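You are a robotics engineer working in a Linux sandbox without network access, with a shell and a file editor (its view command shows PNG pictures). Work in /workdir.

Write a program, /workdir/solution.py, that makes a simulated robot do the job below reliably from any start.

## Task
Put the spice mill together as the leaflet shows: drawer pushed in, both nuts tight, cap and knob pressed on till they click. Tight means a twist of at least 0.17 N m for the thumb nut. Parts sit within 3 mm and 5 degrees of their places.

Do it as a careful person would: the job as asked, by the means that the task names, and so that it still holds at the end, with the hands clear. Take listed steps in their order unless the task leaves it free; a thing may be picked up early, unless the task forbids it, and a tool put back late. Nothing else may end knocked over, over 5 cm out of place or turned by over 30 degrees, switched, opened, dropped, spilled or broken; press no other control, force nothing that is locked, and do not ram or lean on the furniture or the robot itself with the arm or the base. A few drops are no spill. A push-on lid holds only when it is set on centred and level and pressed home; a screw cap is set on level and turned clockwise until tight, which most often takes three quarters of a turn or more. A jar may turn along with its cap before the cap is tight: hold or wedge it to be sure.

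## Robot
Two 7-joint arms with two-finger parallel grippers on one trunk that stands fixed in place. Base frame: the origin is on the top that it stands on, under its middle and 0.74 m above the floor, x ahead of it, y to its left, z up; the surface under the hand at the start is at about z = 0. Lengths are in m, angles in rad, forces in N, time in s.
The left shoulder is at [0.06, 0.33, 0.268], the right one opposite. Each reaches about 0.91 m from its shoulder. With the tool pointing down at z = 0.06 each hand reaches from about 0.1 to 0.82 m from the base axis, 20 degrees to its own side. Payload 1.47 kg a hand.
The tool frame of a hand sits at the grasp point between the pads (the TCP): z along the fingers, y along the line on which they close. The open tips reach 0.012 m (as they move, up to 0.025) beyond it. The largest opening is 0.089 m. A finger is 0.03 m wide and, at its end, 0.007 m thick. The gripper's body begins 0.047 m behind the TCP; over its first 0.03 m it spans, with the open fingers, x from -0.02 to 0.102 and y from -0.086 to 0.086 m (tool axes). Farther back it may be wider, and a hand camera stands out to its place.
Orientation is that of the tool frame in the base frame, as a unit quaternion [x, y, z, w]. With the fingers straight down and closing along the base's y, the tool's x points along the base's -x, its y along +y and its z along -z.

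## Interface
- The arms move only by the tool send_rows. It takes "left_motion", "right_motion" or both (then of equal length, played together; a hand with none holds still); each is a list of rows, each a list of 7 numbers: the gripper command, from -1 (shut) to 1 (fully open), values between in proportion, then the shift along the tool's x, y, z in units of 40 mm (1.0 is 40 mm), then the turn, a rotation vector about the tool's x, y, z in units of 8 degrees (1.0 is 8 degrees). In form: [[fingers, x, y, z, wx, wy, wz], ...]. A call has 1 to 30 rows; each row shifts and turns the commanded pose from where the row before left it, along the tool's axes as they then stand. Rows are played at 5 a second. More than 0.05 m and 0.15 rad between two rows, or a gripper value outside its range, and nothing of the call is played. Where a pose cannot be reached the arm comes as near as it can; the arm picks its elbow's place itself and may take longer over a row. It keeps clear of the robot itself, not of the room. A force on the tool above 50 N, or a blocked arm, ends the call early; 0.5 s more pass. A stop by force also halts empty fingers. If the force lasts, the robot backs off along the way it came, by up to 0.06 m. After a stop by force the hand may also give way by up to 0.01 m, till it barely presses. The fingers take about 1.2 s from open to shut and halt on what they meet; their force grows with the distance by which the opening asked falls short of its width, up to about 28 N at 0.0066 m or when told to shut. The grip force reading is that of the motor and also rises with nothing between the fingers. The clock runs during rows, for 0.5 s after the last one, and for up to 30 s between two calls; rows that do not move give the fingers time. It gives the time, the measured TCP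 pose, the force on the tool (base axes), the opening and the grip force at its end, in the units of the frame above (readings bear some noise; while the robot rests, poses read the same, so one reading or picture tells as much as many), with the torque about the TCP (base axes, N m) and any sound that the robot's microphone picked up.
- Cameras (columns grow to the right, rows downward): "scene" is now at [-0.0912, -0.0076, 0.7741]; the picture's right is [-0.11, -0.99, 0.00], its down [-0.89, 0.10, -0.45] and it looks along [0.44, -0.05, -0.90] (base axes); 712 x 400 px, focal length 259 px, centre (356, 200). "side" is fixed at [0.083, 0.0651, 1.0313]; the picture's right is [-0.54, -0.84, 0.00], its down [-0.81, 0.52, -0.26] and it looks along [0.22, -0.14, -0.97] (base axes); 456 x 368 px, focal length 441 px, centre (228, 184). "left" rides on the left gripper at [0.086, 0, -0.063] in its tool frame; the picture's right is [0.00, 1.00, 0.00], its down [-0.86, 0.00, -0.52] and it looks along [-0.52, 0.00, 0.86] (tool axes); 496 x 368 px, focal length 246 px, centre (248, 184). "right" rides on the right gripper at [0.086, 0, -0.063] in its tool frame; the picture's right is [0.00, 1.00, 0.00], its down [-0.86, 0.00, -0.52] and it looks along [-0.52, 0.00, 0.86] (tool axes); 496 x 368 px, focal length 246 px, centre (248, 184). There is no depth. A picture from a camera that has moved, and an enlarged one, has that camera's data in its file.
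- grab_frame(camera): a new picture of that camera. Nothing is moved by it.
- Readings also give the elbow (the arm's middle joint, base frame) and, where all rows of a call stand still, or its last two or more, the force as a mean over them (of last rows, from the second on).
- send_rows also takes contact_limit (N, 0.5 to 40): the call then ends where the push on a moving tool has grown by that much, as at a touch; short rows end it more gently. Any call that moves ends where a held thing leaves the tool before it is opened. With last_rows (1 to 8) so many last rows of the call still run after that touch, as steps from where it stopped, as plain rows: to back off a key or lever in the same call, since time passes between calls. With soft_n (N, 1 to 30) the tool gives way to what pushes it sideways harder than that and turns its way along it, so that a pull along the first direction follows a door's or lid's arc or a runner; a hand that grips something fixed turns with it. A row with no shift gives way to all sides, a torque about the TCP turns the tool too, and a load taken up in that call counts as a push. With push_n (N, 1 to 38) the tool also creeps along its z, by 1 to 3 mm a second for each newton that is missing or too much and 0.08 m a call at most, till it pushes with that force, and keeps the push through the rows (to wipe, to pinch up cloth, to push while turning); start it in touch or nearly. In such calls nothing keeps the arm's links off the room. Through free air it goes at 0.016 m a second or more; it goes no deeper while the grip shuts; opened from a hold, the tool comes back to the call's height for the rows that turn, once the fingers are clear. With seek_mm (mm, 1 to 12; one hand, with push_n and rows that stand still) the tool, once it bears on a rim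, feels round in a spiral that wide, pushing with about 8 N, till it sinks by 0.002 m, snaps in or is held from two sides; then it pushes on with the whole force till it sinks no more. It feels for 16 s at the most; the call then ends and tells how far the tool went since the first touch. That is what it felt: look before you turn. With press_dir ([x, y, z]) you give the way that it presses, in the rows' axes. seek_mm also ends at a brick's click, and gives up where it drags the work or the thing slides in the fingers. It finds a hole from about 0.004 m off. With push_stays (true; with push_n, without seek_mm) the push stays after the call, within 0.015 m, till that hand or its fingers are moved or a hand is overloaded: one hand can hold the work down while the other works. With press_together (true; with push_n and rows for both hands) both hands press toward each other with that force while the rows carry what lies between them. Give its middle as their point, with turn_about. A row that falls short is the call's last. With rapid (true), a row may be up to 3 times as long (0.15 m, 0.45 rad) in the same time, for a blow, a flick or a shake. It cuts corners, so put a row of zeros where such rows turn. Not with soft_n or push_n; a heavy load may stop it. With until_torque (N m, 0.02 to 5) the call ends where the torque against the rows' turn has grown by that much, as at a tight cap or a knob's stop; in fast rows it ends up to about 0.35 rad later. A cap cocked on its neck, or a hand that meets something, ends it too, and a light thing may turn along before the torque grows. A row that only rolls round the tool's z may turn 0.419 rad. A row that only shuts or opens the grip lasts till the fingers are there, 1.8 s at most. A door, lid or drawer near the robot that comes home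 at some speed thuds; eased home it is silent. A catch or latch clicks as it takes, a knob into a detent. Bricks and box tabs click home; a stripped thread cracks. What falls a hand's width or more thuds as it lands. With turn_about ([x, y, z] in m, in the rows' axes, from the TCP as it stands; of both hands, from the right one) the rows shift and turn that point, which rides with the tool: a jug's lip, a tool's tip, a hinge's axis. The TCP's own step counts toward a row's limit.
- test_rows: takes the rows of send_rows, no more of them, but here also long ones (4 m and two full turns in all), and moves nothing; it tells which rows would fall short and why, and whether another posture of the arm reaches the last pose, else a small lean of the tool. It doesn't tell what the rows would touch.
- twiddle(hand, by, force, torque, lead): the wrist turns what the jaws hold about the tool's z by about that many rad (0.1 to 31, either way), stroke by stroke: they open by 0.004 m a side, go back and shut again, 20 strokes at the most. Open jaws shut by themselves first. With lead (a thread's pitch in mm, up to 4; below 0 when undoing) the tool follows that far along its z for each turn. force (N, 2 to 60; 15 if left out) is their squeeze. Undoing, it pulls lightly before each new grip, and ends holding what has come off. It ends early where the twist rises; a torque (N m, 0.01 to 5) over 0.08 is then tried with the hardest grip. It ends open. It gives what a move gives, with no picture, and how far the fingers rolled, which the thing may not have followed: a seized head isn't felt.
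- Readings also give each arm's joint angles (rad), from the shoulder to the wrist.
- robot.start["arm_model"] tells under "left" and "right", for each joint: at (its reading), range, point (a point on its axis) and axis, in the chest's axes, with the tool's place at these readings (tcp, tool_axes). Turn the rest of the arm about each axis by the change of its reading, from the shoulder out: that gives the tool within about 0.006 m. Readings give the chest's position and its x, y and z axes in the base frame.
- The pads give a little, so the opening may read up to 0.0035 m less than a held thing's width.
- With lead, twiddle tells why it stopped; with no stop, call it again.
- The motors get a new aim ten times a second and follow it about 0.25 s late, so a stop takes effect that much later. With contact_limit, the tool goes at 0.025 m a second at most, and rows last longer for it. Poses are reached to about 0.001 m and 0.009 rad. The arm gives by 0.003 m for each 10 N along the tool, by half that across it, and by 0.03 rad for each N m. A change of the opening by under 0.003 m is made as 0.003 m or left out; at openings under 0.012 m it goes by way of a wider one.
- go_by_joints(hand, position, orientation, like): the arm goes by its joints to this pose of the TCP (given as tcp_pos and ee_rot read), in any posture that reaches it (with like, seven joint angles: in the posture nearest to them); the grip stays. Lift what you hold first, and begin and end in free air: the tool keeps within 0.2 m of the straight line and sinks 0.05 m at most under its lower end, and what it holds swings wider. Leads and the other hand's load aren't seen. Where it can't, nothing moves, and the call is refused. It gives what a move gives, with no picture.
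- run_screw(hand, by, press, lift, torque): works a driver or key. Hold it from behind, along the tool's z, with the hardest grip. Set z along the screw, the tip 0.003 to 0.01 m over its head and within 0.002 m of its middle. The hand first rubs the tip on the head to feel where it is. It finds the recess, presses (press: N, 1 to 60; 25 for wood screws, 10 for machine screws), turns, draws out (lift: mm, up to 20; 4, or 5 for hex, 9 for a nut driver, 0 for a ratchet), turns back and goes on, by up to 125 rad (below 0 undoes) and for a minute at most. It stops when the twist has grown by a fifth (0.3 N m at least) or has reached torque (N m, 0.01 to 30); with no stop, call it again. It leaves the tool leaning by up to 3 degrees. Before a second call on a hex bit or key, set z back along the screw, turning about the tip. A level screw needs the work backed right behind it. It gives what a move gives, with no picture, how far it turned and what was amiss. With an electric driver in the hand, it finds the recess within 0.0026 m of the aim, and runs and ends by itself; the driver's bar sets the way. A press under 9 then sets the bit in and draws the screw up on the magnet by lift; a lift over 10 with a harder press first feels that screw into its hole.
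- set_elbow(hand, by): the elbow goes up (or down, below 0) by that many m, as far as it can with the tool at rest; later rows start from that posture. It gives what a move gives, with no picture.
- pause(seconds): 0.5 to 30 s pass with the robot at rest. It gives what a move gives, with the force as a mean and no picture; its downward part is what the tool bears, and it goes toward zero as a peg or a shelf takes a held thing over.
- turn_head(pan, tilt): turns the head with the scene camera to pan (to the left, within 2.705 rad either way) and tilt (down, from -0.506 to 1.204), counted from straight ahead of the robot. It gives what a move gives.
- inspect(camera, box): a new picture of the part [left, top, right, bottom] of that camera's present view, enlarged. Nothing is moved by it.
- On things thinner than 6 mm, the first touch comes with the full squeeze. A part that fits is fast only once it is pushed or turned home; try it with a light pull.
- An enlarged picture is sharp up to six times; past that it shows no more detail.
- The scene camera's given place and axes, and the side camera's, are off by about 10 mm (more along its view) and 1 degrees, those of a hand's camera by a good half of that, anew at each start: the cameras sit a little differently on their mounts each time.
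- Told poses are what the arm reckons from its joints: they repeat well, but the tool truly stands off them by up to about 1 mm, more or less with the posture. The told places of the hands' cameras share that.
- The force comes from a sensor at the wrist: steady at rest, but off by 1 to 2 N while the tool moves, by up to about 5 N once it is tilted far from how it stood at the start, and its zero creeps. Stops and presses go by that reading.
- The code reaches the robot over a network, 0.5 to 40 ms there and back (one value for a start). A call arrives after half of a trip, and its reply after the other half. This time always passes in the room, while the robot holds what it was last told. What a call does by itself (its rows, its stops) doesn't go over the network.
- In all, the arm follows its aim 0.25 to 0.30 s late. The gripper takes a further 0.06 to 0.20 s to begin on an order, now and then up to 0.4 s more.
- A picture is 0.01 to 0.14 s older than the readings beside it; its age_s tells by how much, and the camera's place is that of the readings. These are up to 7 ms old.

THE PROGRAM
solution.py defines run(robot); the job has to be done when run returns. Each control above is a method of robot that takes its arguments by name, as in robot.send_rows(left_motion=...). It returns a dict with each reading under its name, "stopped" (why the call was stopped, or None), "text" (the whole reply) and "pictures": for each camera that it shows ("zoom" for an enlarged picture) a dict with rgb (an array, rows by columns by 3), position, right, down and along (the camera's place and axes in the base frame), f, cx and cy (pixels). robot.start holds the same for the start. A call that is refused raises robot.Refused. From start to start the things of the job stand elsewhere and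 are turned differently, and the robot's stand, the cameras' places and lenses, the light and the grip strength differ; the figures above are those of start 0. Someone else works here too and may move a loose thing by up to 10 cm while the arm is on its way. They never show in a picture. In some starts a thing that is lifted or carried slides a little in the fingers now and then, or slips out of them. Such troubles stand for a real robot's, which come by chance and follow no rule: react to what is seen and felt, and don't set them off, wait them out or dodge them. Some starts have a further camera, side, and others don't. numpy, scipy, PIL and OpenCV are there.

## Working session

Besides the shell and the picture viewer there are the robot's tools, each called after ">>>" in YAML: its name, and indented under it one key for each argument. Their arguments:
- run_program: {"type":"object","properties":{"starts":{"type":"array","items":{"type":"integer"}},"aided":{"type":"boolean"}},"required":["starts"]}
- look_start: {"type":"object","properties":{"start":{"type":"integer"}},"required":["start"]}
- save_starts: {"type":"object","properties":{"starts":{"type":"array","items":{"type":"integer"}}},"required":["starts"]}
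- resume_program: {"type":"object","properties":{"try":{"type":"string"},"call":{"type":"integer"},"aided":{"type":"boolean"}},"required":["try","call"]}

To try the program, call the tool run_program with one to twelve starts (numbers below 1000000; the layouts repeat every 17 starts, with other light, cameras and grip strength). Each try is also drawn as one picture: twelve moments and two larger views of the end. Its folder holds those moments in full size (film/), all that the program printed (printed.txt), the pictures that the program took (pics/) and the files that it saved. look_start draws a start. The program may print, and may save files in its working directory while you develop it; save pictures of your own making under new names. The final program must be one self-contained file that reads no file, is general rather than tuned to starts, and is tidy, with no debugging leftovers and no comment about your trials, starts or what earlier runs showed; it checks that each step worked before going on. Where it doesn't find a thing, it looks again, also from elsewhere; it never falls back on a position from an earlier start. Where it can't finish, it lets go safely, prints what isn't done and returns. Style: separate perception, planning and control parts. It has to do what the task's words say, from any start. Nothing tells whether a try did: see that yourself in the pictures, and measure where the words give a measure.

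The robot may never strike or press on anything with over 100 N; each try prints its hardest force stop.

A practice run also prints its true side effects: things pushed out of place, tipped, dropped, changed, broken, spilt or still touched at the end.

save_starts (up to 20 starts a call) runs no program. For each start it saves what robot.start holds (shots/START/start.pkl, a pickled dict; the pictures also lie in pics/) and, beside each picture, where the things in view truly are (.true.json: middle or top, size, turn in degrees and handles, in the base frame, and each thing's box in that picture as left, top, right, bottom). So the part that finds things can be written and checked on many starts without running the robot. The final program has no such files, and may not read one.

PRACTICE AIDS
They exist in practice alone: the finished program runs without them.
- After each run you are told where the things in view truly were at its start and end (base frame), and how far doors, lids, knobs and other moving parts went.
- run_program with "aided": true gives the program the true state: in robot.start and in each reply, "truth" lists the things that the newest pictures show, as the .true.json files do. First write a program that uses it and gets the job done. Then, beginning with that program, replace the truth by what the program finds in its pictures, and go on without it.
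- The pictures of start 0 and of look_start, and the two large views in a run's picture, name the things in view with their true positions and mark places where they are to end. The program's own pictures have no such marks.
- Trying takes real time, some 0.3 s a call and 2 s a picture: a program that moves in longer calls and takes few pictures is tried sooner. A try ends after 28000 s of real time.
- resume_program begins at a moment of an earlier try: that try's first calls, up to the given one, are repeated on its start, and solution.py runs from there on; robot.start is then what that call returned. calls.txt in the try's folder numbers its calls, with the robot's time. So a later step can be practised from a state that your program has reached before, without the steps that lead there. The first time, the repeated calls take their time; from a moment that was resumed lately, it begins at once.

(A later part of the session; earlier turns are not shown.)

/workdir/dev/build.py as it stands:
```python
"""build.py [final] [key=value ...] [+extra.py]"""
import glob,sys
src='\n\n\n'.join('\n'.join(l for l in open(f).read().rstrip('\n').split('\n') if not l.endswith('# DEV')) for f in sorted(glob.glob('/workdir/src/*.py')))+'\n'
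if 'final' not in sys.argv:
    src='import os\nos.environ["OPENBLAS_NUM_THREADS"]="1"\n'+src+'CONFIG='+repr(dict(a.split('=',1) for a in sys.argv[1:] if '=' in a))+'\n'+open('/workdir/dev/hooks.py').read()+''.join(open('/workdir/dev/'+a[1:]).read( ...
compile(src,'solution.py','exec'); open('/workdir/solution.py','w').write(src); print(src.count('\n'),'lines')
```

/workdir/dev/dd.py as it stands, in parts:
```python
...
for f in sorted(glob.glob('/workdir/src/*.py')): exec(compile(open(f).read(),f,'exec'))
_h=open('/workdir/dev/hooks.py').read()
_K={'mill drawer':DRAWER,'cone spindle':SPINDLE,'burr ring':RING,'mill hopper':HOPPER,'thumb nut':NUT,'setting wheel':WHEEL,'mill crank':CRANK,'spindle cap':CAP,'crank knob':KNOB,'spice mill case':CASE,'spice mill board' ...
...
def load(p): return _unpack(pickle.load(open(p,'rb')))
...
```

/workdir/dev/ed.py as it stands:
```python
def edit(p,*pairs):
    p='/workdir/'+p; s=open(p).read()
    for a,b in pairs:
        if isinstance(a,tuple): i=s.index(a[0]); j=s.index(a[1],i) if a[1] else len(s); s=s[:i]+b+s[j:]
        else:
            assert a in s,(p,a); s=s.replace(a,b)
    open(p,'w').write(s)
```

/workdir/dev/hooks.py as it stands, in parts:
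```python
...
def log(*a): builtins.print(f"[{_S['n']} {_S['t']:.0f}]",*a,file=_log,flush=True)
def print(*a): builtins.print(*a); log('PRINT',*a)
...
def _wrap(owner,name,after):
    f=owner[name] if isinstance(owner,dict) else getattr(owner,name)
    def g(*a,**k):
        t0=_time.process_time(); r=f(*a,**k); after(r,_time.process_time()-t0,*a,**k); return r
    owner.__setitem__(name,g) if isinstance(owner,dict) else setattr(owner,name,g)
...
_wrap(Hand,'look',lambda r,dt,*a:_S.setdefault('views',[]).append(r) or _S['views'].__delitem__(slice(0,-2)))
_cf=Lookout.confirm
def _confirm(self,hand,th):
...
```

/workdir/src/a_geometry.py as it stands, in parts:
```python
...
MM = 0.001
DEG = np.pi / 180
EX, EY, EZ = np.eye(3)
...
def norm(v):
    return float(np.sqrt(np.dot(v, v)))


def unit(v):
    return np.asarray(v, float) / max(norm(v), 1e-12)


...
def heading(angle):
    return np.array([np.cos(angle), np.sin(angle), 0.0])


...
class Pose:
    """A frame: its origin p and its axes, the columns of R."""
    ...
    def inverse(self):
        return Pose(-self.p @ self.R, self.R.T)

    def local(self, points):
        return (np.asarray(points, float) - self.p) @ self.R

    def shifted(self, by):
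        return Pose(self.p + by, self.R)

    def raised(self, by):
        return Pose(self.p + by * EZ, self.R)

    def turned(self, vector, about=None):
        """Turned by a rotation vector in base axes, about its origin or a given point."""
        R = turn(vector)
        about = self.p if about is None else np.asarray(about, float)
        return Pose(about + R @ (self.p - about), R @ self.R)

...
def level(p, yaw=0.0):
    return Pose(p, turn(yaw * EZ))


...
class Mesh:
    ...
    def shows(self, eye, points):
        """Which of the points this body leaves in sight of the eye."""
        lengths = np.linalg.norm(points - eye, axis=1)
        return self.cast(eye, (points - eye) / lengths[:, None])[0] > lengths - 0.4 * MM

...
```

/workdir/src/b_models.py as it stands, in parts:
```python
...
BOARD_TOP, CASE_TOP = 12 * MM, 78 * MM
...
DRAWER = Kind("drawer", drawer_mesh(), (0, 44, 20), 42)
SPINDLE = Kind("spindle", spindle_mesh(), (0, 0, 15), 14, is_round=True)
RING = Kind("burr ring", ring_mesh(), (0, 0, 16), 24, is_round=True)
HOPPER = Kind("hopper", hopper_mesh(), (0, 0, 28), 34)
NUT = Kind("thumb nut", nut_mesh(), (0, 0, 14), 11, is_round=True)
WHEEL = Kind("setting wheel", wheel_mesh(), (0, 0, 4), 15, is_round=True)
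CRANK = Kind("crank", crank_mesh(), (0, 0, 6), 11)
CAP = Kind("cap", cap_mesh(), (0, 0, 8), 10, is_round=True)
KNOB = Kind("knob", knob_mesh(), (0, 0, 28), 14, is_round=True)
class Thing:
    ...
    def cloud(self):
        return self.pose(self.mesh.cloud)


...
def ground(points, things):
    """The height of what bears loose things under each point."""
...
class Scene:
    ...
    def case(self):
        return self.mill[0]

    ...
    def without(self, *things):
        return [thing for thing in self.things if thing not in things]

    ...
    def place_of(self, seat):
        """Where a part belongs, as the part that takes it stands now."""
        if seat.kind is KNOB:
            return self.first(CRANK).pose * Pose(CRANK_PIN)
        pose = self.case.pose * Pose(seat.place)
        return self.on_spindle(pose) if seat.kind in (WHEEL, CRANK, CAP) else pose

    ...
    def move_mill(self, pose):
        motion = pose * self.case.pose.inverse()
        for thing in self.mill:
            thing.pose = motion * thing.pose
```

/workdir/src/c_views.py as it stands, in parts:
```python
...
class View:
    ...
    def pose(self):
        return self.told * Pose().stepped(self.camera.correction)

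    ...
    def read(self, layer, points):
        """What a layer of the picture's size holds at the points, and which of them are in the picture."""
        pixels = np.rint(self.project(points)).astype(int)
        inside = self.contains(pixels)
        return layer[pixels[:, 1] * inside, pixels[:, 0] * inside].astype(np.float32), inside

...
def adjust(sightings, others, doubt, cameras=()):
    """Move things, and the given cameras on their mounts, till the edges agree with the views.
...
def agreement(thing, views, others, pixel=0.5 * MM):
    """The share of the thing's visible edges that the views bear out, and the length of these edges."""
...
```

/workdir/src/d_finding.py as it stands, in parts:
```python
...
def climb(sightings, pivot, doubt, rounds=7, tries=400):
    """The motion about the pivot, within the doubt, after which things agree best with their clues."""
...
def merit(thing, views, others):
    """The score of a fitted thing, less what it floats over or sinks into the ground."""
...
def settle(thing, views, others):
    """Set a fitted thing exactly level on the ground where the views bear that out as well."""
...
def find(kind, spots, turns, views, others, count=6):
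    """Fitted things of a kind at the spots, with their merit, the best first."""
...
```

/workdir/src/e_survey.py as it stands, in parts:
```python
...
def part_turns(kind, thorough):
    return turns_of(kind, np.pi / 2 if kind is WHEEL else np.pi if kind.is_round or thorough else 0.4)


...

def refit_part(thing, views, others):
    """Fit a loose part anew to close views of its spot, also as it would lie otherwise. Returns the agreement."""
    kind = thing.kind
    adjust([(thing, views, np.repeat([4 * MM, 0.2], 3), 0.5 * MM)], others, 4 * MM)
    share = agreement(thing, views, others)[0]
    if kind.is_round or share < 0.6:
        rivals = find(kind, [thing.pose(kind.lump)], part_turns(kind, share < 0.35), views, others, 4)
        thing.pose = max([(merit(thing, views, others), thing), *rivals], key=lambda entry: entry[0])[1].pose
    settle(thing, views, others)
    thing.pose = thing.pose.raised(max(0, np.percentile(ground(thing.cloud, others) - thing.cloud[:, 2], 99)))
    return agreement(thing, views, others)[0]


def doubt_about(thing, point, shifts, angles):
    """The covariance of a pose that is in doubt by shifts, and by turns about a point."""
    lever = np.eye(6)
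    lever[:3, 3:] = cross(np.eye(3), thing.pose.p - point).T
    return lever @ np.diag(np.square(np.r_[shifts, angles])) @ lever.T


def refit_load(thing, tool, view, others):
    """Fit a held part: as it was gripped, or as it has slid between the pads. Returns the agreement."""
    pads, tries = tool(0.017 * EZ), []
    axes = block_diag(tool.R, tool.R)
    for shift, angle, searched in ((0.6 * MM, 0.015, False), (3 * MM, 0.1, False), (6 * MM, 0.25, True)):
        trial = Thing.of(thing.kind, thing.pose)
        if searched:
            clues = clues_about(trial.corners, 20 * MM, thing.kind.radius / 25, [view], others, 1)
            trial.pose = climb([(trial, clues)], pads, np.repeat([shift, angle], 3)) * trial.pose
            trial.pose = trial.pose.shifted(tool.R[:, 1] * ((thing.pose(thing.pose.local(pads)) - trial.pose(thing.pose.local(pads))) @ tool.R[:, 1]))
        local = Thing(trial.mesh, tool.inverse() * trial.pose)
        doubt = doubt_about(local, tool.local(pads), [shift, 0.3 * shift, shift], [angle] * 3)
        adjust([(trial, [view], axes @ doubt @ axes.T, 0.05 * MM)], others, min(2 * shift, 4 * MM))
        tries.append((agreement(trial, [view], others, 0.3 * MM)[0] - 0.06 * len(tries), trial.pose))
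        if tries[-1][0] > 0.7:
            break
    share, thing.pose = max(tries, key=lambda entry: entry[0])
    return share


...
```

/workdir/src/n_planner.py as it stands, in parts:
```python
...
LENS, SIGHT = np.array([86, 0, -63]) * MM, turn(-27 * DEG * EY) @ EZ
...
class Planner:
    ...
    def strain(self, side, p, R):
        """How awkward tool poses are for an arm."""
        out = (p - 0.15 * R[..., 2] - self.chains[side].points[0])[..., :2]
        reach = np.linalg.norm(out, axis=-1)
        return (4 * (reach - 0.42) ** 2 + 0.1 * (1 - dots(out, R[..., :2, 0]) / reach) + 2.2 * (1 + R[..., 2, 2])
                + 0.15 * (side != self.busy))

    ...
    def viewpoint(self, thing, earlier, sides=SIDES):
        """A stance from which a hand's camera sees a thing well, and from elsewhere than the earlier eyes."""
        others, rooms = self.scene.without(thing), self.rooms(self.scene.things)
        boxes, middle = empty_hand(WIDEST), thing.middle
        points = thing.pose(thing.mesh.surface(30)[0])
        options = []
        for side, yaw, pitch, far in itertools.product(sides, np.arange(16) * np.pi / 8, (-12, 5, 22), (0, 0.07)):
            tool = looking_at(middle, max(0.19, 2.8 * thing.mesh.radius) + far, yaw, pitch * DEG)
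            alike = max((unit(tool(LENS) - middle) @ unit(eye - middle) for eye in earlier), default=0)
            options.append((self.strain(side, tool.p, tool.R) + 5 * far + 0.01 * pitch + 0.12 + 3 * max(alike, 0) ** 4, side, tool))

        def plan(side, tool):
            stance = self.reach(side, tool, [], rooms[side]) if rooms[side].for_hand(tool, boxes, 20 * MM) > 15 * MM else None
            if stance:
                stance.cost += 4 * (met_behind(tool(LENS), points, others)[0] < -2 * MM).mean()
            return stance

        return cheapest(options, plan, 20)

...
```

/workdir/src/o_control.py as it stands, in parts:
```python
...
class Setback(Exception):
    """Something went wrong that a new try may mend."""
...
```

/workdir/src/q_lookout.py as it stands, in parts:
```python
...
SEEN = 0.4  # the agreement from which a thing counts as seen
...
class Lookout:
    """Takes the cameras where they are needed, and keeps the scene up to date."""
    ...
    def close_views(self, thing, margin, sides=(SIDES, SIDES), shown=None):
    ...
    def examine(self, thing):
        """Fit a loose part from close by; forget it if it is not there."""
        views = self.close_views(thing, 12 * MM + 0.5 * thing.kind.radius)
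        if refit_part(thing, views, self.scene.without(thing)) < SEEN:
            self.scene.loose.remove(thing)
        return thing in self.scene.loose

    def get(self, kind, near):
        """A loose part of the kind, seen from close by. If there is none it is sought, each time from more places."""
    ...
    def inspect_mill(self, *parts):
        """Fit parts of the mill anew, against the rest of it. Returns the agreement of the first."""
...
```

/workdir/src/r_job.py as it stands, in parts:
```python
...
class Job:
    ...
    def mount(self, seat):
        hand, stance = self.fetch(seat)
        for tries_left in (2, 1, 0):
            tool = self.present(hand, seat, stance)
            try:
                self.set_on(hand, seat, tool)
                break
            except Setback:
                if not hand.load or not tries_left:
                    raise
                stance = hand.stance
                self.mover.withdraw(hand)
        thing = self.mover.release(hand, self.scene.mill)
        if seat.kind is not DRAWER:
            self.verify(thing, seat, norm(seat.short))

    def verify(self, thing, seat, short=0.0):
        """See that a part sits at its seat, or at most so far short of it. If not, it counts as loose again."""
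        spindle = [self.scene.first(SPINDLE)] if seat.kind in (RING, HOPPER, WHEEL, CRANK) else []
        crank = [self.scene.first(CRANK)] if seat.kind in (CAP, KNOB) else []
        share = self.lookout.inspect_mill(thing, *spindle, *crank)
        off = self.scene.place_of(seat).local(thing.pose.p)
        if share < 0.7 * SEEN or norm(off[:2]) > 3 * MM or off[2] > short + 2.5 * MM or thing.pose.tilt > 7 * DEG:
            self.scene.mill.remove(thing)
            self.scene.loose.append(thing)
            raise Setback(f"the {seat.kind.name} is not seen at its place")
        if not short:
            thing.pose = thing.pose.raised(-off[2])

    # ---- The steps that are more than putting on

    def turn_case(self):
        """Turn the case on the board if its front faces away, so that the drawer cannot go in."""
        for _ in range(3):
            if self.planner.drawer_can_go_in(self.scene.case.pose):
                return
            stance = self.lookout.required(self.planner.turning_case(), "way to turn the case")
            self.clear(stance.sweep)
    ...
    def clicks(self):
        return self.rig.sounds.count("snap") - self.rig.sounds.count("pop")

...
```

```bash
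cd /workdir; cat > /tmp/e.py <<'E'
import sys; sys.path.insert(0,'/workdir/dev')
from ed import edit
edit('src/b_models.py',
("""        motion = pose * self.case.pose.inverse()
""","""        motion = level(pose.p, pose.yaw) * level(self.case.pose.p, self.case.pose.yaw).inverse()
"""))
edit('src/e_survey.py',
(("def refit_part(","def doubt_about"),'''def unevenness(view, face):
    """How much the middle of a flat round face, which lies in the xy plane of a pose, stands out from its rim."""
    ring = np.array([heading(angle) for angle in np.arange(16) * np.pi / 8])
    middle, rim = (view.read(view.tones, face(np.vstack([ring * radius * MM for radius in radii])))[0].sum(1)
                   for radii in ((1, 2, 3), (5.5, 6.5)))
    return float(np.sqrt(np.mean((middle / np.median(rim) - 1) ** 2)))


def face_cap(cap, views, others):
    """Turn the fitted cap end for end if its hole is at the other end."""
    vote = 0.0
    for view, (height, sense) in itertools.product(views, ((0, -1), (16 * MM, 1))):
        face = cap.pose * Pose(height * EZ)
        frontal = sense * unit(view.pose.p - face.p) @ face.R[:, 2]
        if frontal > 0.15 and view.shows(face.p[None], others)[0]:
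            vote += sense * frontal * np.clip(np.log(unevenness(view, face) / 0.035 + 1e-3), -1, 1)
    if vote > 0:
        cap.pose = cap.pose.turned(np.pi * cap.pose.R[:, 0], cap.middle)


def refit_part(thing, views, others):
    """Fit a loose part anew to close views of its spot, also as it would lie otherwise. Returns the agreement."""
    kind = thing.kind
    adjust([(thing, views, np.repeat([4 * MM, 0.2], 3), 0.5 * MM)], others, 4 * MM)
    share = agreement(thing, views, others)[0]
    is_perched = share > 0.5 and thing.middle[2] > BOARD_TOP + CASE_TOP
    if not is_perched:
        if kind.is_round or share < 0.6:
            rivals = find(kind, [thing.pose(kind.lump)], part_turns(kind, share < 0.35), views, others, 4)
            thing.pose = max([(merit(thing, views, others), thing), *rivals], key=lambda entry: entry[0])[1].pose
        settle(thing, views, others)
        thing.pose = thing.pose.raised(max(0, np.percentile(ground(thing.cloud, others) - thing.cloud[:, 2], 99)))
    if kind is CAP:
        face_cap(thing, views, others)
    return agreement(thing, views, others)[0]


'''),
("""            trial.pose = climb([(trial, clues)], pads, np.repeat([shift, angle], 3)) * trial.pose
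            trial.pose = trial.pose.shifted(tool.R[:, 1] * ((thing.pose(thing.pose.local(pads)) - trial.pose(thing.pose.local(pads))) @ tool.R[:, 1]))
""","""            motion, across = climb([(trial, clues)], pads, np.repeat([shift, angle], 3)), tool.R[:, 1]
            trial.pose = (motion * trial.pose).shifted(across * ((pads - motion(pads)) @ across))
"""))
edit('src/n_planner.py',
("""            options.append((self.strain(side, tool.p, tool.R) + 5 * far + 0.01 * pitch + 0.12 + 3 * max(alike, 0) ** 4, side, tool))
""","""            end_on = abs(tool.R @ SIGHT @ thing.pose.R[:, 2]) if thing.kind is CAP else 1
            cost = 5 * far + 0.01 * pitch + 0.12 + 3 * max(alike, 0) ** 4 + 4 * max(0.6 - end_on, 0)
            options.append((cost + self.strain(side, tool.p, tool.R), side, tool))
"""))
edit('src/q_lookout.py',
("""        views = self.close_views(thing, 12 * MM + 0.5 * thing.kind.radius)
        if refit_part(thing, views, self.scene.without(thing)) < SEEN:
            self.scene.loose.remove(thing)
        return thing in self.scene.loose
""","""        try:
            share = refit_part(thing, self.close_views(thing, 12 * MM + 0.5 * thing.kind.radius), self.scene.without(thing))
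        except Setback:
            share = 0.0
        if share < SEEN:
            self.scene.loose.remove(thing)
        return share >= SEEN
"""))
edit('src/r_job.py',
("""        if seat.kind is not DRAWER:
            self.verify(thing, seat, norm(seat.short))
""","""        if seat.kind is CAP and self.clicks():
            thing.pose = self.scene.place_of(seat)
        elif seat.kind not in (DRAWER, NUT):
            self.verify(thing, seat)
"""),
(("    def verify(","    # ---- The steps that"),'''    def verify(self, thing, seat):
        """See that a part sits at its seat, or is ready to be pressed there. If not, it counts as loose again."""
        bearer = SPINDLE if seat.kind in (RING, HOPPER, WHEEL, CRANK) else CRANK if seat.kind in (CAP, KNOB) else None
        short = norm(seat.short)
        for _ in range(2):
            share = self.lookout.inspect_mill(thing, *[other for other in self.scene.mill if other.kind is bearer])
            off = self.scene.place_of(seat).local(thing.pose.p)
            if share > 0.7 * SEEN and norm(off[:2]) < 3 * MM and off[2] < short + 2.5 * MM and thing.pose.tilt < 7 * DEG:
                thing.pose = thing.pose.raised(0 if short else -off[2])
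                return
        self.scene.mill.remove(thing)
        self.scene.loose.append(thing)
        raise Setback(f"the {seat.kind.name} is not seen at its place")

'''))
edit('dev/hooks.py',
("_cf=Lookout.confirm","_wrap(G,'unevenness',lambda r,dt,v,f:log(f'    uneven {r:.3f} frontal {unit(v.pose.p-f.p)@f.R[:,2]:.2f}'))\n_cf=Lookout.confirm"))
E
python3 /tmp/e.py
cat > /tmp/t.py <<'E'
exec(open('/workdir/dev/dd.py').read())
_u=unevenness
def unevenness(v,f): r=_u(v,f); print('   ',round(r,3),round(unit(v.pose.p-f.p)@f.R[:,2],2)); return r
for n in ('0591','0841'):
    th,views,others=load(f'/workdir/runs/032_start0/d{n}_part.pkl')
    refit_part(th,views,others); print(th.pose.R[:,2].round(2).tolist())
import json
P=[]
for f in glob.glob('/workdir/shots/*/pics/*scene*.true.json'):
    d=json.load(open(f)); d=d if isinstance(d,list) else d.get('things',d)
    for t in d:
        if t['name'] in _K and _K[t['name']].tips: P.append(t.get('centre') or t.get('middle'))
P=np.array(P); print(len(P),P.min(0)*1000,P.max(0)*1000)
E
python3 /tmp/t.py
```

```text
    0.396 0.25
[-1.0, -0.08, 0.0]
    0.34 -0.17
[-1.0, -0.07, 0.0]
170 [  19. -429.   10.] [590. 425.  67.]
```

```bash
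cd /workdir; sed -i 's|unevenness(view, face) / 0.035|unevenness(view, face) / 0.07|' src/e_survey.py; python3 dev/build.py
```

```text
2687 lines
```

>>> run_program:
  starts: [0,2,3,6,7,12,14,16]
  aided: true

```text
start 0: the program ran to its end; ended at 1108 s after 620 calls; force stops 0; side effects: none; picture: runs/033_start0/film.png
truly, at the start (base frame, m): spice mill case middle [0.38, -0.03, 0.058], turned -90.0 degrees; mill drawer middle [0.207, -0.291, 0.033], turned 63.0 degrees; cone spindle middle [0.426, 0.122, 0.067], turned 7.0 degrees; burr ring middle [0.381, 0.277, 0.025], turned 158.0 degrees; mill hopper middle [0.225, 0.194, 0.038], turned -156.0 degrees; setting wheel middle [0.468, -0.154, 0.016], turned 110.0 degrees; mill crank middle [0.411, -0.314, 0.025], turned 159.0 degrees; thumb nut middle [0.287, -0.059, 0.023], turned -139.0 degrees; thumb nut middle [0.256, -0.156, 0.023], turned -143.0 degrees; spindle cap middle [0.165, 0.042, 0.01], turned 95.0 degrees; crank knob middle [0.204, -0.101, 0.032], turned -69.0 degrees; spice mill leaflet middle [0.609, -0.01, 0.133], turned -88.0 degrees; spice mill board middle [0.33, -0.03, 0.011], turned -90.0 degrees
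truly, at the end (base frame, m): spice mill case middle [0.38, -0.03, 0.058], turned -90.0 degrees; mill drawer middle [0.358, -0.031, 0.043], turned -90.0 degrees; cone spindle middle [0.38, -0.031, 0.118], turned -90.0 degrees; burr ring middle [0.38, -0.031, 0.087], turned 52.0 degrees; mill hopper middle [0.38, -0.031, 0.116], turned 90.0 degrees; setting wheel middle [0.379, -0.031, 0.146], turned -166.0 degrees; mill crank middle [0.38, -0.072, 0.162], turned -90.0 degrees; thumb nut middle [0.38, -0.104, 0.107], turned 17.0 degrees; thumb nut middle [0.38, 0.044, 0.107], turned 50.0 degrees; spindle cap middle [0.38, -0.031, 0.17], turned -171.0 degrees; crank knob middle [0.38, -0.114, 0.174], turned -57.0 degrees
Trying to put the hopper on: the fingers did not shut on the part.
The spice mill is put together.

start 2: the program ran to its end; ended at 698 s after 462 calls; force stops 0; side effects: none; picture: runs/033_start2/film.png
truly, at the start (base frame, m): spice mill case middle [0.333, -0.042, 0.058], turned -91.0 degrees; mill drawer middle [0.192, -0.396, 0.029], turned -19.0 degrees; cone spindle middle [0.384, 0.093, 0.067], turned -148.0 degrees; burr ring middle [0.336, 0.251, 0.025], turned -26.0 degrees; mill hopper middle [0.169, 0.194, 0.038], turned -178.0 degrees; setting wheel middle [0.4, -0.216, 0.016], turned 148.0 degrees; mill crank middle [0.311, -0.292, 0.025], turned 75.0 degrees; thumb nut middle [0.212, -0.088, 0.023], turned 93.0 degrees; thumb nut middle [0.134, 0.019, 0.012], turned 176.0 degrees; spindle cap middle [0.289, 0.13, 0.02], turned -155.0 degrees; crank knob middle [0.019, -0.094, 0.013], turned -92.0 degrees; spice mill leaflet middle [0.549, -0.074, 0.133], turned -91.0 degrees; spice mill board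 middle [0.283, -0.041, 0.011], turned -91.0 degrees
truly, at the end (base frame, m): spice mill case middle [0.333, -0.042, 0.058], turned -91.0 degrees; mill drawer middle [0.434, 0.369, 0.021], turned -91.0 degrees; cone spindle middle [0.384, 0.093, 0.067], turned -148.0 degrees; burr ring middle [0.336, 0.251, 0.025], turned -26.0 degrees; mill hopper middle [0.169, 0.194, 0.038], turned -178.0 degrees; setting wheel middle [0.4, -0.216, 0.016], turned 148.0 degrees; mill crank middle [0.311, -0.292, 0.025], turned 75.0 degrees; thumb nut middle [0.431, -0.39, 0.011], turned -90.0 degrees; thumb nut middle [0.177, 0.046, 0.023], turned -175.0 degrees; spindle cap middle [0.289, 0.13, 0.02], turned -155.0 degrees; crank knob middle [0.019, -0.094, 0.013], turned -92.0 degrees
Trying to put the drawer in: the mill is no longer where it was.
Trying to put the drawer in: the mill is no longer where it was.
Trying to put the drawer in: the mill is no longer where it was.
Trying to put the drawer in: the mill is no longer where it was.
Trying to put the drawer in: the mill is no longer where it was.
Trying to put the drawer in: the mill is no longer where it was.
Trying to put the drawer in: the mill is no longer where it was.
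Not done: put the drawer in; push the drawer home; put the spindle in; put the burr ring in; put the hopper on; start the first nut; tighten the first nut; start the second nut; tighten the second nut; put the setting wheel on; put the crank on; put the cap on; press the cap till it clicks; put the knob on; press the knob till it clicks

start 3: the program ran to its end; ended at 1252 s after 697 calls; force stops 0; side effects: none; picture: runs/033_start3/film.png
truly, at the start (base frame, m): spice mill case middle [0.38, 0.02, 0.058], turned -90.0 degrees; mill drawer middle [0.223, -0.314, 0.033], turned -117.0 degrees; cone spindle middle [0.461, 0.231, 0.067], turned -165.0 degrees; burr ring middle [0.386, 0.372, 0.024], turned 17.0 degrees; mill hopper middle [0.193, 0.147, 0.038], turned -180.0 degrees; setting wheel middle [0.46, 0.158, 0.016], turned 151.0 degrees; mill crank middle [0.429, -0.258, 0.025], turned -77.0 degrees; thumb nut middle [0.359, -0.17, 0.023], turned 3.0 degrees; thumb nut middle [0.283, 0.046, 0.023], turned 28.0 degrees; spindle cap middle [0.249, -0.019, 0.02], turned -6.0 degrees; crank knob middle [0.082, 0.244, 0.013], turned 93.0 degrees; spice mill board middle [0.33, 0.02, 0.011], turned -90.0 degrees; spice mill leaflet middle [0.61, 0.021, 0.133], turned -91.0 degrees
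truly, at the end (base frame, m): spice mill case middle [0.428, -0.032, 0.058], turned -111.0 degrees; mill drawer middle [0.408, -0.025, 0.043], turned -111.0 degrees; cone spindle middle [0.429, -0.032, 0.118], turned 139.0 degrees; burr ring middle [0.428, -0.032, 0.087], turned -39.0 degrees; mill hopper middle [0.429, -0.033, 0.116], turned 69.0 degrees; setting wheel middle [0.429, -0.032, 0.146], turned 40.0 degrees; mill crank middle [0.402, -0.062, 0.162], turned -132.0 degrees; thumb nut middle [0.402, -0.101, 0.107], turned 74.0 degrees; thumb nut middle [0.455, 0.037, 0.107], turned -85.0 degrees; spindle cap middle [0.429, -0.032, 0.17], turned -125.0 degrees; crank knob middle [0.082, 0.244, 0.013], turned 93.0 degrees
Trying to put the hopper on: it found no way there; nothing moved.
Trying to put the knob on: the fingers did not shut on the part.
Trying to put the knob on: the fingers did not shut on the part.
Trying to put the knob on: the fingers did not shut on the part.
Trying to put the knob on: the fingers did not shut on the part.
Trying to put the knob on: the fingers did not shut on the part.
Trying to put the knob on: the fingers did not shut on the part.
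Trying to put the knob on: the fingers did not shut on the part.
Not done: put the knob on; press the knob till it clicks

start 6: the program ran to its end; ended at 428 s after 242 calls; force stops 0; side effects: none; picture: runs/033_start6/film.png
truly, at the start (base frame, m): spice mill case middle [0.384, 0.045, 0.058], turned -91.0 degrees; mill drawer middle [0.208, -0.255, 0.033], turned -107.0 degrees; cone spindle middle [0.437, 0.229, 0.067], turned 99.0 degrees; burr ring middle [0.42, 0.327, 0.025], turned 72.0 degrees; mill hopper middle [0.272, 0.266, 0.038], turned -91.0 degrees; setting wheel middle [0.409, -0.084, 0.016], turned 87.0 degrees; mill crank middle [0.386, -0.26, 0.025], turned 157.0 degrees; thumb nut middle [0.357, -0.106, 0.023], turned -139.0 degrees; thumb nut middle [0.205, 0.198, 0.023], turned 150.0 degrees; spindle cap middle [0.216, -0.143, 0.02], turned -78.0 degrees; crank knob middle [0.274, 0.068, 0.032], turned -148.0 degrees; spice mill leaflet middle [0.6, 0.031, 0.133], turned -92.0 degrees; spice mill board middle [0.334, 0.045, 0.011], turned -91.0 degrees
truly, at the end (base frame, m): spice mill case middle [0.384, 0.045, 0.058], turned -91.0 degrees; mill drawer middle [0.208, -0.256, 0.033], turned -107.0 degrees; cone spindle middle [0.437, 0.229, 0.067], turned 99.0 degrees; burr ring middle [0.42, 0.327, 0.025], turned 72.0 degrees; mill hopper middle [0.272, 0.266, 0.038], turned -91.0 degrees; setting wheel middle [0.409, -0.084, 0.016], turned 87.0 degrees; mill crank middle [0.386, -0.26, 0.025], turned 157.0 degrees; thumb nut middle [0.357, -0.106, 0.023], turned -139.0 degrees; thumb nut middle [0.205, 0.198, 0.023], turned 150.0 degrees; spindle cap middle [0.216, -0.143, 0.02], turned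 -78.0 degrees; crank knob middle [0.4, -0.179, 0.032], turned -150.0 degrees
Trying to put the drawer in: there is no room for the hand.
Trying to put the drawer in: the fingers did not shut on the part.
Trying to put the drawer in: the fingers did not shut on the part.
Trying to put the drawer in: the fingers did not shut on the part.
Trying to put the drawer in: the fingers did not shut on the part.
Trying to put the drawer in: the fingers did not shut on the part.
Trying to put the drawer in: the fingers did not shut on the part.
Not done: put the drawer in; push the drawer home; put the spindle in; put the burr ring in; put the hopper on; start the first nut; tighten the first nut; start the second nut; tighten the second nut; put the setting wheel on; put the crank on; put the cap on; press the cap till it clicks; put the knob on; press the knob till it clicks

start 7: the program ran to its end; ended at 1483 s after 831 calls; force stops 0; side effects: none; picture: runs/033_start7/film.png
truly, at the start (base frame, m): spice mill case middle [0.373, 0.048, 0.058], turned 14.0 degrees; mill drawer middle [0.221, -0.287, 0.033], turned 41.0 degrees; cone spindle middle [0.465, 0.216, 0.067], turned 142.0 degrees; burr ring middle [0.36, 0.285, 0.025], turned 149.0 degrees; mill hopper middle [0.265, 0.24, 0.038], turned -90.0 degrees; setting wheel middle [0.469, -0.133, 0.016], turned -142.0 degrees; mill crank middle [0.387, -0.219, 0.025], turned 142.0 degrees; thumb nut middle [0.338, -0.119, 0.023], turned -94.0 degrees; thumb nut middle [0.136, -0.037, 0.011], turned 40.0 degrees; spindle cap middle [0.332, -0.072, 0.02], turned 127.0 degrees; crank knob middle [0.078, 0.173, 0.013], turned -73.0 degrees; spice mill board middle [0.33, 0.02, 0.011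], turned -90.0 degrees; spice mill leaflet middle [0.616, 0.036, 0.133], turned -89.0 degrees
truly, at the end (base frame, m): spice mill case middle [0.372, 0.048, 0.058], turned 14.0 degrees; mill drawer middle [0.378, 0.026, 0.043], turned 14.0 degrees; cone spindle middle [0.373, 0.048, 0.118], turned -76.0 degrees; burr ring middle [0.373, 0.047, 0.087], turned 137.0 degrees; mill hopper middle [0.373, 0.047, 0.116], turned -166.0 degrees; setting wheel middle [0.373, 0.048, 0.146], turned -31.0 degrees; mill crank middle [0.412, 0.058, 0.161], turned 14.0 degrees; thumb nut middle [0.301, 0.03, 0.107], turned 50.0 degrees; thumb nut middle [0.444, 0.066, 0.107], turned 103.0 degrees; spindle cap middle [0.373, 0.048, 0.171], turned -129.0 degrees; crank knob middle [0.454, 0.068, 0.173], turned -120.0 degrees
Trying to put the spindle in: the spindle slipped out of the fingers.
Trying to put the spindle in: the spindle slipped out of the fingers.
Trying to put the spindle in: it found no way there; nothing moved.
Trying to start the second nut: it found no way there; nothing moved.
Trying to start the second nut: it found no way there; nothing moved.
Trying to start the second nut: it found no way there; nothing moved.
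The spice mill is put together.

start 12: the program ran to its end; ended at 1454 s after 1274 calls; force stops 0; side effects: none; picture: runs/033_start12/film.png
truly, at the start (base frame, m): spice mill case middle [0.373, 0.044, 0.058], turned -89.0 degrees; mill drawer middle [0.216, -0.301, 0.031], turned 124.0 degrees; cone spindle middle [0.453, 0.226, 0.067], turned 125.0 degrees; burr ring middle [0.456, 0.322, 0.025], turned 90.0 degrees; mill hopper middle [0.184, 0.245, 0.038], turned 88.0 degrees; setting wheel middle [0.383, -0.164, 0.016], turned -73.0 degrees; mill crank middle [0.422, -0.254, 0.025], turned 172.0 degrees; thumb nut middle [0.287, 0.022, 0.023], turned 10.0 degrees; thumb nut middle [0.35, -0.11, 0.023], turned -105.0 degrees; spindle cap middle [0.202, -0.007, 0.02], turned 75.0 degrees; crank knob middle [0.333, 0.171, 0.032], turned -25.0 degrees; spice mill leaflet middle [0.606, 0.03, 0.133], turned -88.0 degrees; spice mill board middle [0.323, 0.044, 0.011], turned -89.0 degrees
truly, at the end (base frame, m): spice mill case middle [0.375, 0.044, 0.058], turned -89.0 degrees; mill drawer middle [0.216, -0.299, 0.031], turned 119.0 degrees; cone spindle middle [0.454, 0.226, 0.067], turned 125.0 degrees; burr ring middle [0.458, 0.322, 0.025], turned 90.0 degrees; mill hopper middle [0.186, 0.244, 0.038], turned 88.0 degrees; setting wheel middle [0.384, -0.165, 0.016], turned -73.0 degrees; mill crank middle [0.423, -0.254, 0.025], turned 172.0 degrees; thumb nut middle [0.286, 0.018, 0.023], turned 12.0 degrees; thumb nut middle [0.351, -0.11, 0.023], turned -105.0 degrees; spindle cap middle [0.207, -0.046, 0.02], turned 84.0 degrees; crank knob middle [0.334, 0.171, 0.032], turned -25.0 degrees
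Trying to put the drawer in: the thumb nut slipped out of the fingers.
Trying to put the drawer in: the drawer does not go into its place.
Trying to put the drawer in: the drawer does not go into its place.
Trying to put the drawer in: the drawer does not go into its place.
Trying to put the drawer in: the drawer does not go into its place.
Trying to put the drawer in: the hand met something on its way.
Trying to put the drawer in: the hand met something on its way.
Not done: put the drawer in; push the drawer home; put the spindle in; put the burr ring in; put the hopper on; start the first nut; tighten the first nut; start the second nut; tighten the second nut; put the setting wheel on; put the crank on; put the cap on; press the cap till it clicks; put the knob on; press the knob till it clicks

start 14: the program ran to its end; ended at 750 s after 577 calls; force stops 0; side effects: mill spindle is still touched; picture: runs/033_start14/film.png
truly, at the start (base frame, m): spice mill case middle [0.38, 0.02, 0.058], turned -90.0 degrees; mill drawer middle [0.269, -0.288, 0.033], turned 29.0 degrees; cone spindle middle [0.443, 0.145, 0.067], turned -156.0 degrees; burr ring middle [0.413, 0.249, 0.025], turned 114.0 degrees; mill hopper middle [0.287, 0.26, 0.038], turned -73.0 degrees; setting wheel middle [0.437, -0.157, 0.016], turned -163.0 degrees; mill crank middle [0.387, -0.267, 0.025], turned -77.0 degrees; thumb nut middle [0.295, -0.112, 0.023], turned -155.0 degrees; thumb nut middle [0.2, -0.129, 0.023], turned -164.0 degrees; spindle cap middle [0.291, 0.003, 0.02], turned -85.0 degrees; crank knob middle [0.196, 0.089, 0.032], turned -47.0 degrees; spice mill board middle [0.33, 0.02, 0.011], turned -90.0 degrees; spice mill leaflet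 middle [0.6, 0.042, 0.133], turned -93.0 degrees
truly, at the end (base frame, m): spice mill case middle [0.38, 0.02, 0.058], turned -90.0 degrees; mill drawer middle [0.357, 0.02, 0.043], turned -90.0 degrees; cone spindle middle [0.412, -0.421, 0.166], turned 76.0 degrees; burr ring middle [0.413, 0.249, 0.025], turned 114.0 degrees; mill hopper middle [0.287, 0.26, 0.038], turned -73.0 degrees; setting wheel middle [0.437, -0.157, 0.016], turned -163.0 degrees; mill crank middle [0.387, -0.267, 0.025], turned -77.0 degrees; thumb nut middle [0.295, -0.112, 0.023], turned -155.0 degrees; thumb nut middle [0.2, -0.129, 0.023], turned -164.0 degrees; spindle cap middle [0.444, -0.24, 0.02], turned 100.0 degrees; crank knob middle [0.196, 0.089, 0.032], turned -47.0 degrees
Trying to put the spindle in: the spindle does not go into its place.
Trying to put the spindle in: it found no way there; nothing moved.
Trying to put the spindle in: it found no way there; nothing moved.
Trying to put the spindle in: it found no way there; nothing moved.
Trying to put the spindle in: it found no way there; nothing moved.
Trying to put the spindle in: it found no way there; nothing moved.
Trying to put the spindle in: it found no way there; nothing moved.
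Trying to stand clear: it found no way there; nothing moved.
Trying to stand clear: it found no way there; nothing moved.
Trying to stand clear: it found no way there; nothing moved.
Not done: put the spindle in; put the burr ring in; put the hopper on; start the first nut; tighten the first nut; start the second nut; tighten the second nut; put the setting wheel on; put the crank on; put the cap on; press the cap till it clicks; put the knob on; press the knob till it clicks

start 16: the program ran to its end; ended at 494 s after 303 calls; force stops 0; side effects: none; picture: runs/033_start16/film.png
truly, at the start (base frame, m): spice mill case middle [0.38, 0.009, 0.058], turned -88.0 degrees; mill drawer middle [0.239, -0.316, 0.033], turned -109.0 degrees; cone spindle middle [0.461, 0.191, 0.067], turned -83.0 degrees; burr ring middle [0.448, 0.312, 0.025], turned -23.0 degrees; mill hopper middle [0.202, 0.21, 0.038], turned 163.0 degrees; setting wheel middle [0.393, -0.177, 0.016], turned 142.0 degrees; mill crank middle [0.434, -0.265, 0.025], turned 79.0 degrees; thumb nut middle [0.29, -0.057, 0.023], turned -36.0 degrees; thumb nut middle [0.268, 0.038, 0.023], turned 96.0 degrees; spindle cap middle [0.192, -0.044, 0.02], turned -26.0 degrees; crank knob middle [0.338, 0.219, 0.032], turned 57.0 degrees; spice mill board middle [0.33, 0.008, 0.011], turned -88.0 degrees; spice mill leaflet middle [0.605, 0.02, 0.133], turned -90.0 degrees
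truly, at the end (base frame, m): spice mill case middle [0.38, 0.009, 0.058], turned -88.0 degrees; mill drawer middle [0.241, -0.245, 0.033], turned -110.0 degrees; cone spindle middle [0.461, 0.191, 0.067], turned -83.0 degrees; burr ring middle [0.448, 0.312, 0.025], turned -23.0 degrees; mill hopper middle [0.202, 0.21, 0.038], turned 163.0 degrees; setting wheel middle [0.393, -0.177, 0.016], turned 142.0 degrees; mill crank middle [0.434, -0.265, 0.025], turned 79.0 degrees; thumb nut middle [0.414, -0.375, 0.011], turned 141.0 degrees; thumb nut middle [0.399, 0.39, 0.011], turned -104.0 degrees; spindle cap middle [0.16, -0.045, 0.008], turned -39.0 degrees; crank knob middle [0.338, 0.219, 0.032], turned 57.0 degrees
Trying to put the drawer in: there is no room for the hand.
Trying to put the drawer in: the fingers did not shut on the part.
Trying to put the drawer in: the fingers did not shut on the part.
Trying to put the drawer in: the fingers did not shut on the part.
Trying to put the drawer in: the fingers did not shut on the part.
Trying to put the drawer in: the fingers did not shut on the part.
Trying to put the drawer in: the fingers did not shut on the part.
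Not done: put the drawer in; push the drawer home; put the spindle in; put the burr ring in; put the hopper on; start the first nut; tighten the first nut; start the second nut; tighten the second nut; put the setting wheel on; put the crank on; put the cap on; press the cap till it clicks; put the knob on; press the knob till it clicks
```

```bash
cd /workdir; dev/L 033_start6 'put the drawer' 190 | head -40; echo ----; dev/L 033_start16 'put the drawer' 190 | head -50
```

```text
[64 78] STEP put the drawer in cpu 62
[71 121] examine drawer 0.70 at [208.1 -256.2 32.9] E[0.1 -1.2 -0.1] dyaw -0.0 merit 37
[71 121] mounting drawer w5 take(l t0 az163 o21 [213.5 -218.8 53.]) leave(l t0 az-1 o17 [302.8 82.7 66.]) c2.7 9.7s
[78 142] examine knob 0.82 at [273. 67.5 31.9] E[-1. -0.5 -0.1] merit 30 1.0s
[78 142] shifting knob w30 take(r t0 az32 o46 [273. 67.5 60.1]) leave(r t0 az30 o46 [400. -180. 60.1]) c0.9 1.4s
[82 149] confirm knob 0.87 at [273.2 67.4 31.9] E[-0.8 -0.6 -0.1] len 150 moved [0.1 -0.1 -0.]
[85 156] shut 30.0
[100 179] confirm drawer 0.70 at [208. -255.3 32.9] E[0. -0.3 -0.1] dyaw 0.1 len 877 moved [-0.1 0.9 0.]
[103 186] shut 4.9 99.0
[105 189] NOROUTE left [1.23, 0.43, 0.08, 1.76, -0.04, 0.95, -2.11] -> [0.87, -0.36, 0.08, 2.79, 0.04, 0.72, 0.9] l t0 az-1 o17 [302.8 82.7 66.]
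[110 197] load drawer 0.68 at [234.2 120.7 85.9] E[0.2 -0.3 -0.1] tilt 0.7/0 dyaw 0.6 moved [-0.1 -0. -0.2] [0.6 -0.7 -0.1]
[112 198] mill 0.97 moved [-0.1 -0.3 -0.] E[0. -0.7 -0.5] dyaw 0.4
[112 198] PRINT Trying to put the drawer in: there is no room for the hand.
[112 198] NOROUTE left [0.83, -0.36, 0.12, 2.79, 0.06, 0.71, 0.89] -> [1.3, 0.43, 0.0, 1.76, -0.0, 0.95, -2.14] l t0 az163 o21 [213.5 -218.8 53.]
[120 215] NOROUTE left [1.22, 0.44, 0.09, 1.76, -0.05, 0.95, -2.11] -> [1.26, 0.86, 0.0, 0.96, 0.09, 1.51, 0.46] l t12 az-45 o0 [233.6 -282.3 154.5]
[127 226] examine drawer 0.70 at [208.1 -256.9 32.9] E[0.1 -0.9 -0.1] dyaw 0.1 merit 38
[127 226] mounting drawer w5 take(l t0 az163 o21 [213.3 -219.5 53.]) leave(l t0 az-1 o17 [302.7 82.5 66.]) c2.7 5.7s
[132 243] confirm drawer 0.72 at [208.5 -256.3 32.9] E[0.5 -0.3 -0.1] dyaw -0.1 len 951 moved [0.4 0.7 0.]
[134 244] feel (4, 0.005) free off [-0.5 -0.8 176.2] dF [0.2 -0.2 0.]
[137 246] feel (4, 0.0035) free off [-0.5 -0.8 216.2] dF [0. 0. -0.2]
[138 248] shut 0.0 99.0
[138 248] PRINT Trying to put the drawer in: the fingers did not shut on the part.
[147 261] examine drawer 0.72 at [207.7 -257.1 32.9] E[-0.3 -1.1 -0.1] dyaw -0.0 merit 38
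[147 261] mounting drawer w5 take(l t0 az163 o21 [213.1 -219.6 53.]) leave(l t0 az-1 o17 [302.7 82.5 66.]) c2.7 4.7s
[152 276] confirm drawer 0.75 at [208.3 -256.3 32.9] E[0.3 -0.3 -0.1] dyaw -0.1 len 951 moved [0.5 0.8 0.]
[154 278] feel (4, 0.005) free off [-0.3 -1.1 176.3] dF [-0.1 0. 0.1]
[157 280] feel (4, 0.0035) free off [-0.3 -1.1 216.3] dF [0.2 -0.1 0.]
[158 282] shut 0.0 99.0
[158 282] PRINT Trying to put the drawer in: the fingers did not shut on the part.
[167 295] examine drawer 0.68 at [208. -257. 32.9] E[-0. -1. -0.1] dyaw 0.0 merit 37
[167 295] mounting drawer w5 take(l t0 az163 o21 [213.3 -219.5 53.]) leave(l t0 az-1 o17 [302.7 82.5 66.]) c2.7 6.1s
[172 313] confirm drawer 0.75 at [208.2 -256.3 32.9] E[0.2 -0.3 -0.1] dyaw -0.1 len 951 moved [0.2 0.7 0.]
[174 314] feel (4, 0.005) free off [-0.1 -0.4 175.7] dF [0. 0. 0.2]
[177 316] feel (4, 0.0035) free off [0. -0.4 215.7] dF [0.2 0.1 -0.1]
[178 318] shut 0.0 99.0
[178 318] PRINT Trying to put the drawer in: the fingers did not shut on the part.
[187 331] examine drawer 0.65 at [207.9 -257.1 32.9] E[-0.1 -1.1 -0.1] dyaw -0.0 merit 37
[187 331] mounting drawer w5 take(l t0 az163 o21 [213.2 -219.6 53.]) leave(l t0 az-1 o17 [302.7 82.5 66.]) c2.7 4.9s
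[192 347] confirm drawer 0.74 at [208.1 -256.1 32.9] E[0.1 -0.1 -0.1] dyaw -0.1 len 951 moved [0.2 0.9 0.]
[194 348] feel (4, 0.005) free off [-0.3 -1.2 175.7] dF [0. -0.2 0.2]
----
[50 62] STEP put the drawer in cpu 57
[56 98] examine drawer 0.77 at [238. -316.5 32.9] E[-1. -0.5 -0.1] dyaw -0.3 merit 36
[56 98] mounting drawer w5 take(l t0 az161 o21 [244.9 -279.3 49.2]) leave(l t0 az2 o17 [296.7 44.4 62.2]) c3.0 12.7s
[63 121] examine thumb nut 0.83 at [267.3 38. 22.9] E[-0.7 -0. -0.1] merit 29 1.0s
[63 121] shifting thumb nut w23 take(l t0 az-160 o39 [267.3 38. 40.3]) leave(l t0 az0 o39 [400. 390. 28.4]) c0.9 3.3s
[67 130] confirm thumb nut 0.78 at [267.6 38.3 22.9] E[-0.4 0.3 -0.1] len 138 moved [0.3 0.3 0.]
[70 137] shut 23.7
[84 158] confirm drawer 0.77 at [237.9 -316. 32.9] E[-1.1 0. -0.1] dyaw -0.3 len 911 moved [-0.2 0.6 -0.]
[87 165] shut 4.8 -83.0
[94 175] load drawer 0.67 at [226.9 79.8 85.7] E[-0.1 -0.2 -0.3] tilt 0.5/0 dyaw 0.4 moved [-0.3 0.1 0.8] [-0.4 0.4 -0.1]
[96 176] mill 0.95 moved [-0.5 -1.1 -0.] E[-1.1 -0.7 -0.5] dyaw -0.4
[96 176] PRINT Trying to put the drawer in: there is no room for the hand.
[101 186] feel (4, 0.005) free off [0.3 0.3 176.7] dF [-0.2 0. 0.1]
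[104 188] feel (3, 0.003) free off [0.3 0.3 191.7] dF [0. 0. -0.2]
[105 189] HEARD thud
[113 200] examine drawer 0.33 at [241.3 -301.6 65.7] E[0.3 -56.6 32.7] tilt 90.5/0 dyaw -87.4 merit -3 5.1s
[141 229] examine drawer 0.82 at [239.5 -244.7 32.9] E[-1.5 0.3 -0.1] dyaw -0.3 merit 36
[141 229] mounting drawer w80 take(l t0 az160 o89 [234.1 -242.7 38.1]) leave(l t0 az2 o89 [297.3 6. 51.1]) c1.4 2.5s
[148 240] examine thumb nut 0.82 at [289. -57.5 22.9] E[-1. -0.5 -0.1] merit 27 1.0s
[148 240] shifting thumb nut w23 take(r t0 az-178 o39 [289. -57.5 45.6]) leave(r t0 az0 o39 [415. -375. 33.7]) c0.9 4.2s
[153 252] confirm thumb nut 0.80 at [289. -57.5 22.9] E[-1. -0.5 -0.1] len 138 moved [-0.1 0.1 0.]
[156 259] shut 23.9
[173 286] uneven 0.012 frontal 0.76
[173 286] uneven 0.008 frontal 0.75
[173 286] examine cap 0.95 at [191.4 -44.2 19.9] E[-0.6 -0.2 -0.1] merit 29 1.0s
[173 286] shifting cap w20 take(l t0 az-78 o36 [191.4 -44.2 39.4]) leave(l t0 az-90 o36 [160. -45. 27.5]) c0.7 2.6s
[177 293] confirm cap 0.96 at [191.4 -43.7 19.9] E[-0.6 0.3 -0.1] len 89 moved [0.1 0.4 -0.]
[180 300] shut 19.6
[194 321] confirm drawer 0.79 at [239.7 -244.3 32.9] E[-1.3 0.7 -0.1] dyaw -0.3 len 981 moved [0.1 0.4 0.]
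[196 322] feel (4, 0.005) free off [-0.3 -0.2 174.1] dF [0. -0.2 -0.2]
[199 324] feel (4, 0.0035) free off [-0.3 -0.2 214.1] dF [0. 0.2 0.2]
[200 327] shut 0.0 -83.0
[200 327] PRINT Trying to put the drawer in: the fingers did not shut on the part.
[209 342] examine drawer 0.82 at [239.6 -244.9 32.9] E[-1.4 0.1 -0.1] dyaw -0.3 merit 35
[209 342] mounting drawer w80 take(l t0 az160 o89 [234.1 -242.9 38.1]) leave(l t0 az2 o89 [297.3 6. 51.1]) c1.4 3.1s
[214 353] confirm drawer 0.80 at [239.4 -244.3 32.9] E[-1.6 0.7 -0.1] dyaw -0.2 len 1013 moved [-0.2 0.7 0.]
[216 354] feel (4, 0.005) free off [0.5 -0.8 174.9] dF [0. 0. -0.2]
[219 357] feel (4, 0.0035) free off [0.5 -0.8 214.9] dF [0.1 0. 0.]
[220 359] shut 0.0 -83.0
[220 359] PRINT Trying to put the drawer in: the fingers did not shut on the part.
[229 374] examine drawer 0.80 at [239.6 -244.7 32.9] E[-1.4 0.3 -0.1] dyaw -0.3 merit 36
[229 374] mounting drawer w80 take(l t0 az160 o89 [234.1 -242.7 38.1]) leave(l t0 az2 o89 [297.3 6. 51.1]) c1.4 2.4s
[234 384] confirm drawer 0.77 at [239.7 -244.4 32.9] E[-1.3 0.6 -0.1] dyaw -0.3 len 988 moved [0.1 0.4 0.]
[236 386] feel (4, 0.005) free off [-0.4 -1. 173.9] dF [-0.4 -0.1 0.]
[239 388] feel (4, 0.0035) free off [-0.4 -1. 213.9] dF [0.2 0.2 -0.1]
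[240 391] shut 0.0 -83.0
[240 391] PRINT Trying to put the drawer in: the fingers did not shut on the part.
[249 406] examine drawer 0.81 at [239.6 -244.9 32.9] E[-1.4 0.1 -0.1] dyaw -0.4 merit 35
[249 406] mounting drawer w80 take(l t0 az160 o89 [234.1 -242.8 38.1]) leave(l t0 az2 o89 [297.3 6. 51.1]) c1.4 2.3s
[254 416] confirm drawer 0.78 at [239.6 -244.2 32.9] E[-1.4 0.8 -0.1] dyaw -0.2 len 1010 moved [-0. 0.7 0.]
```

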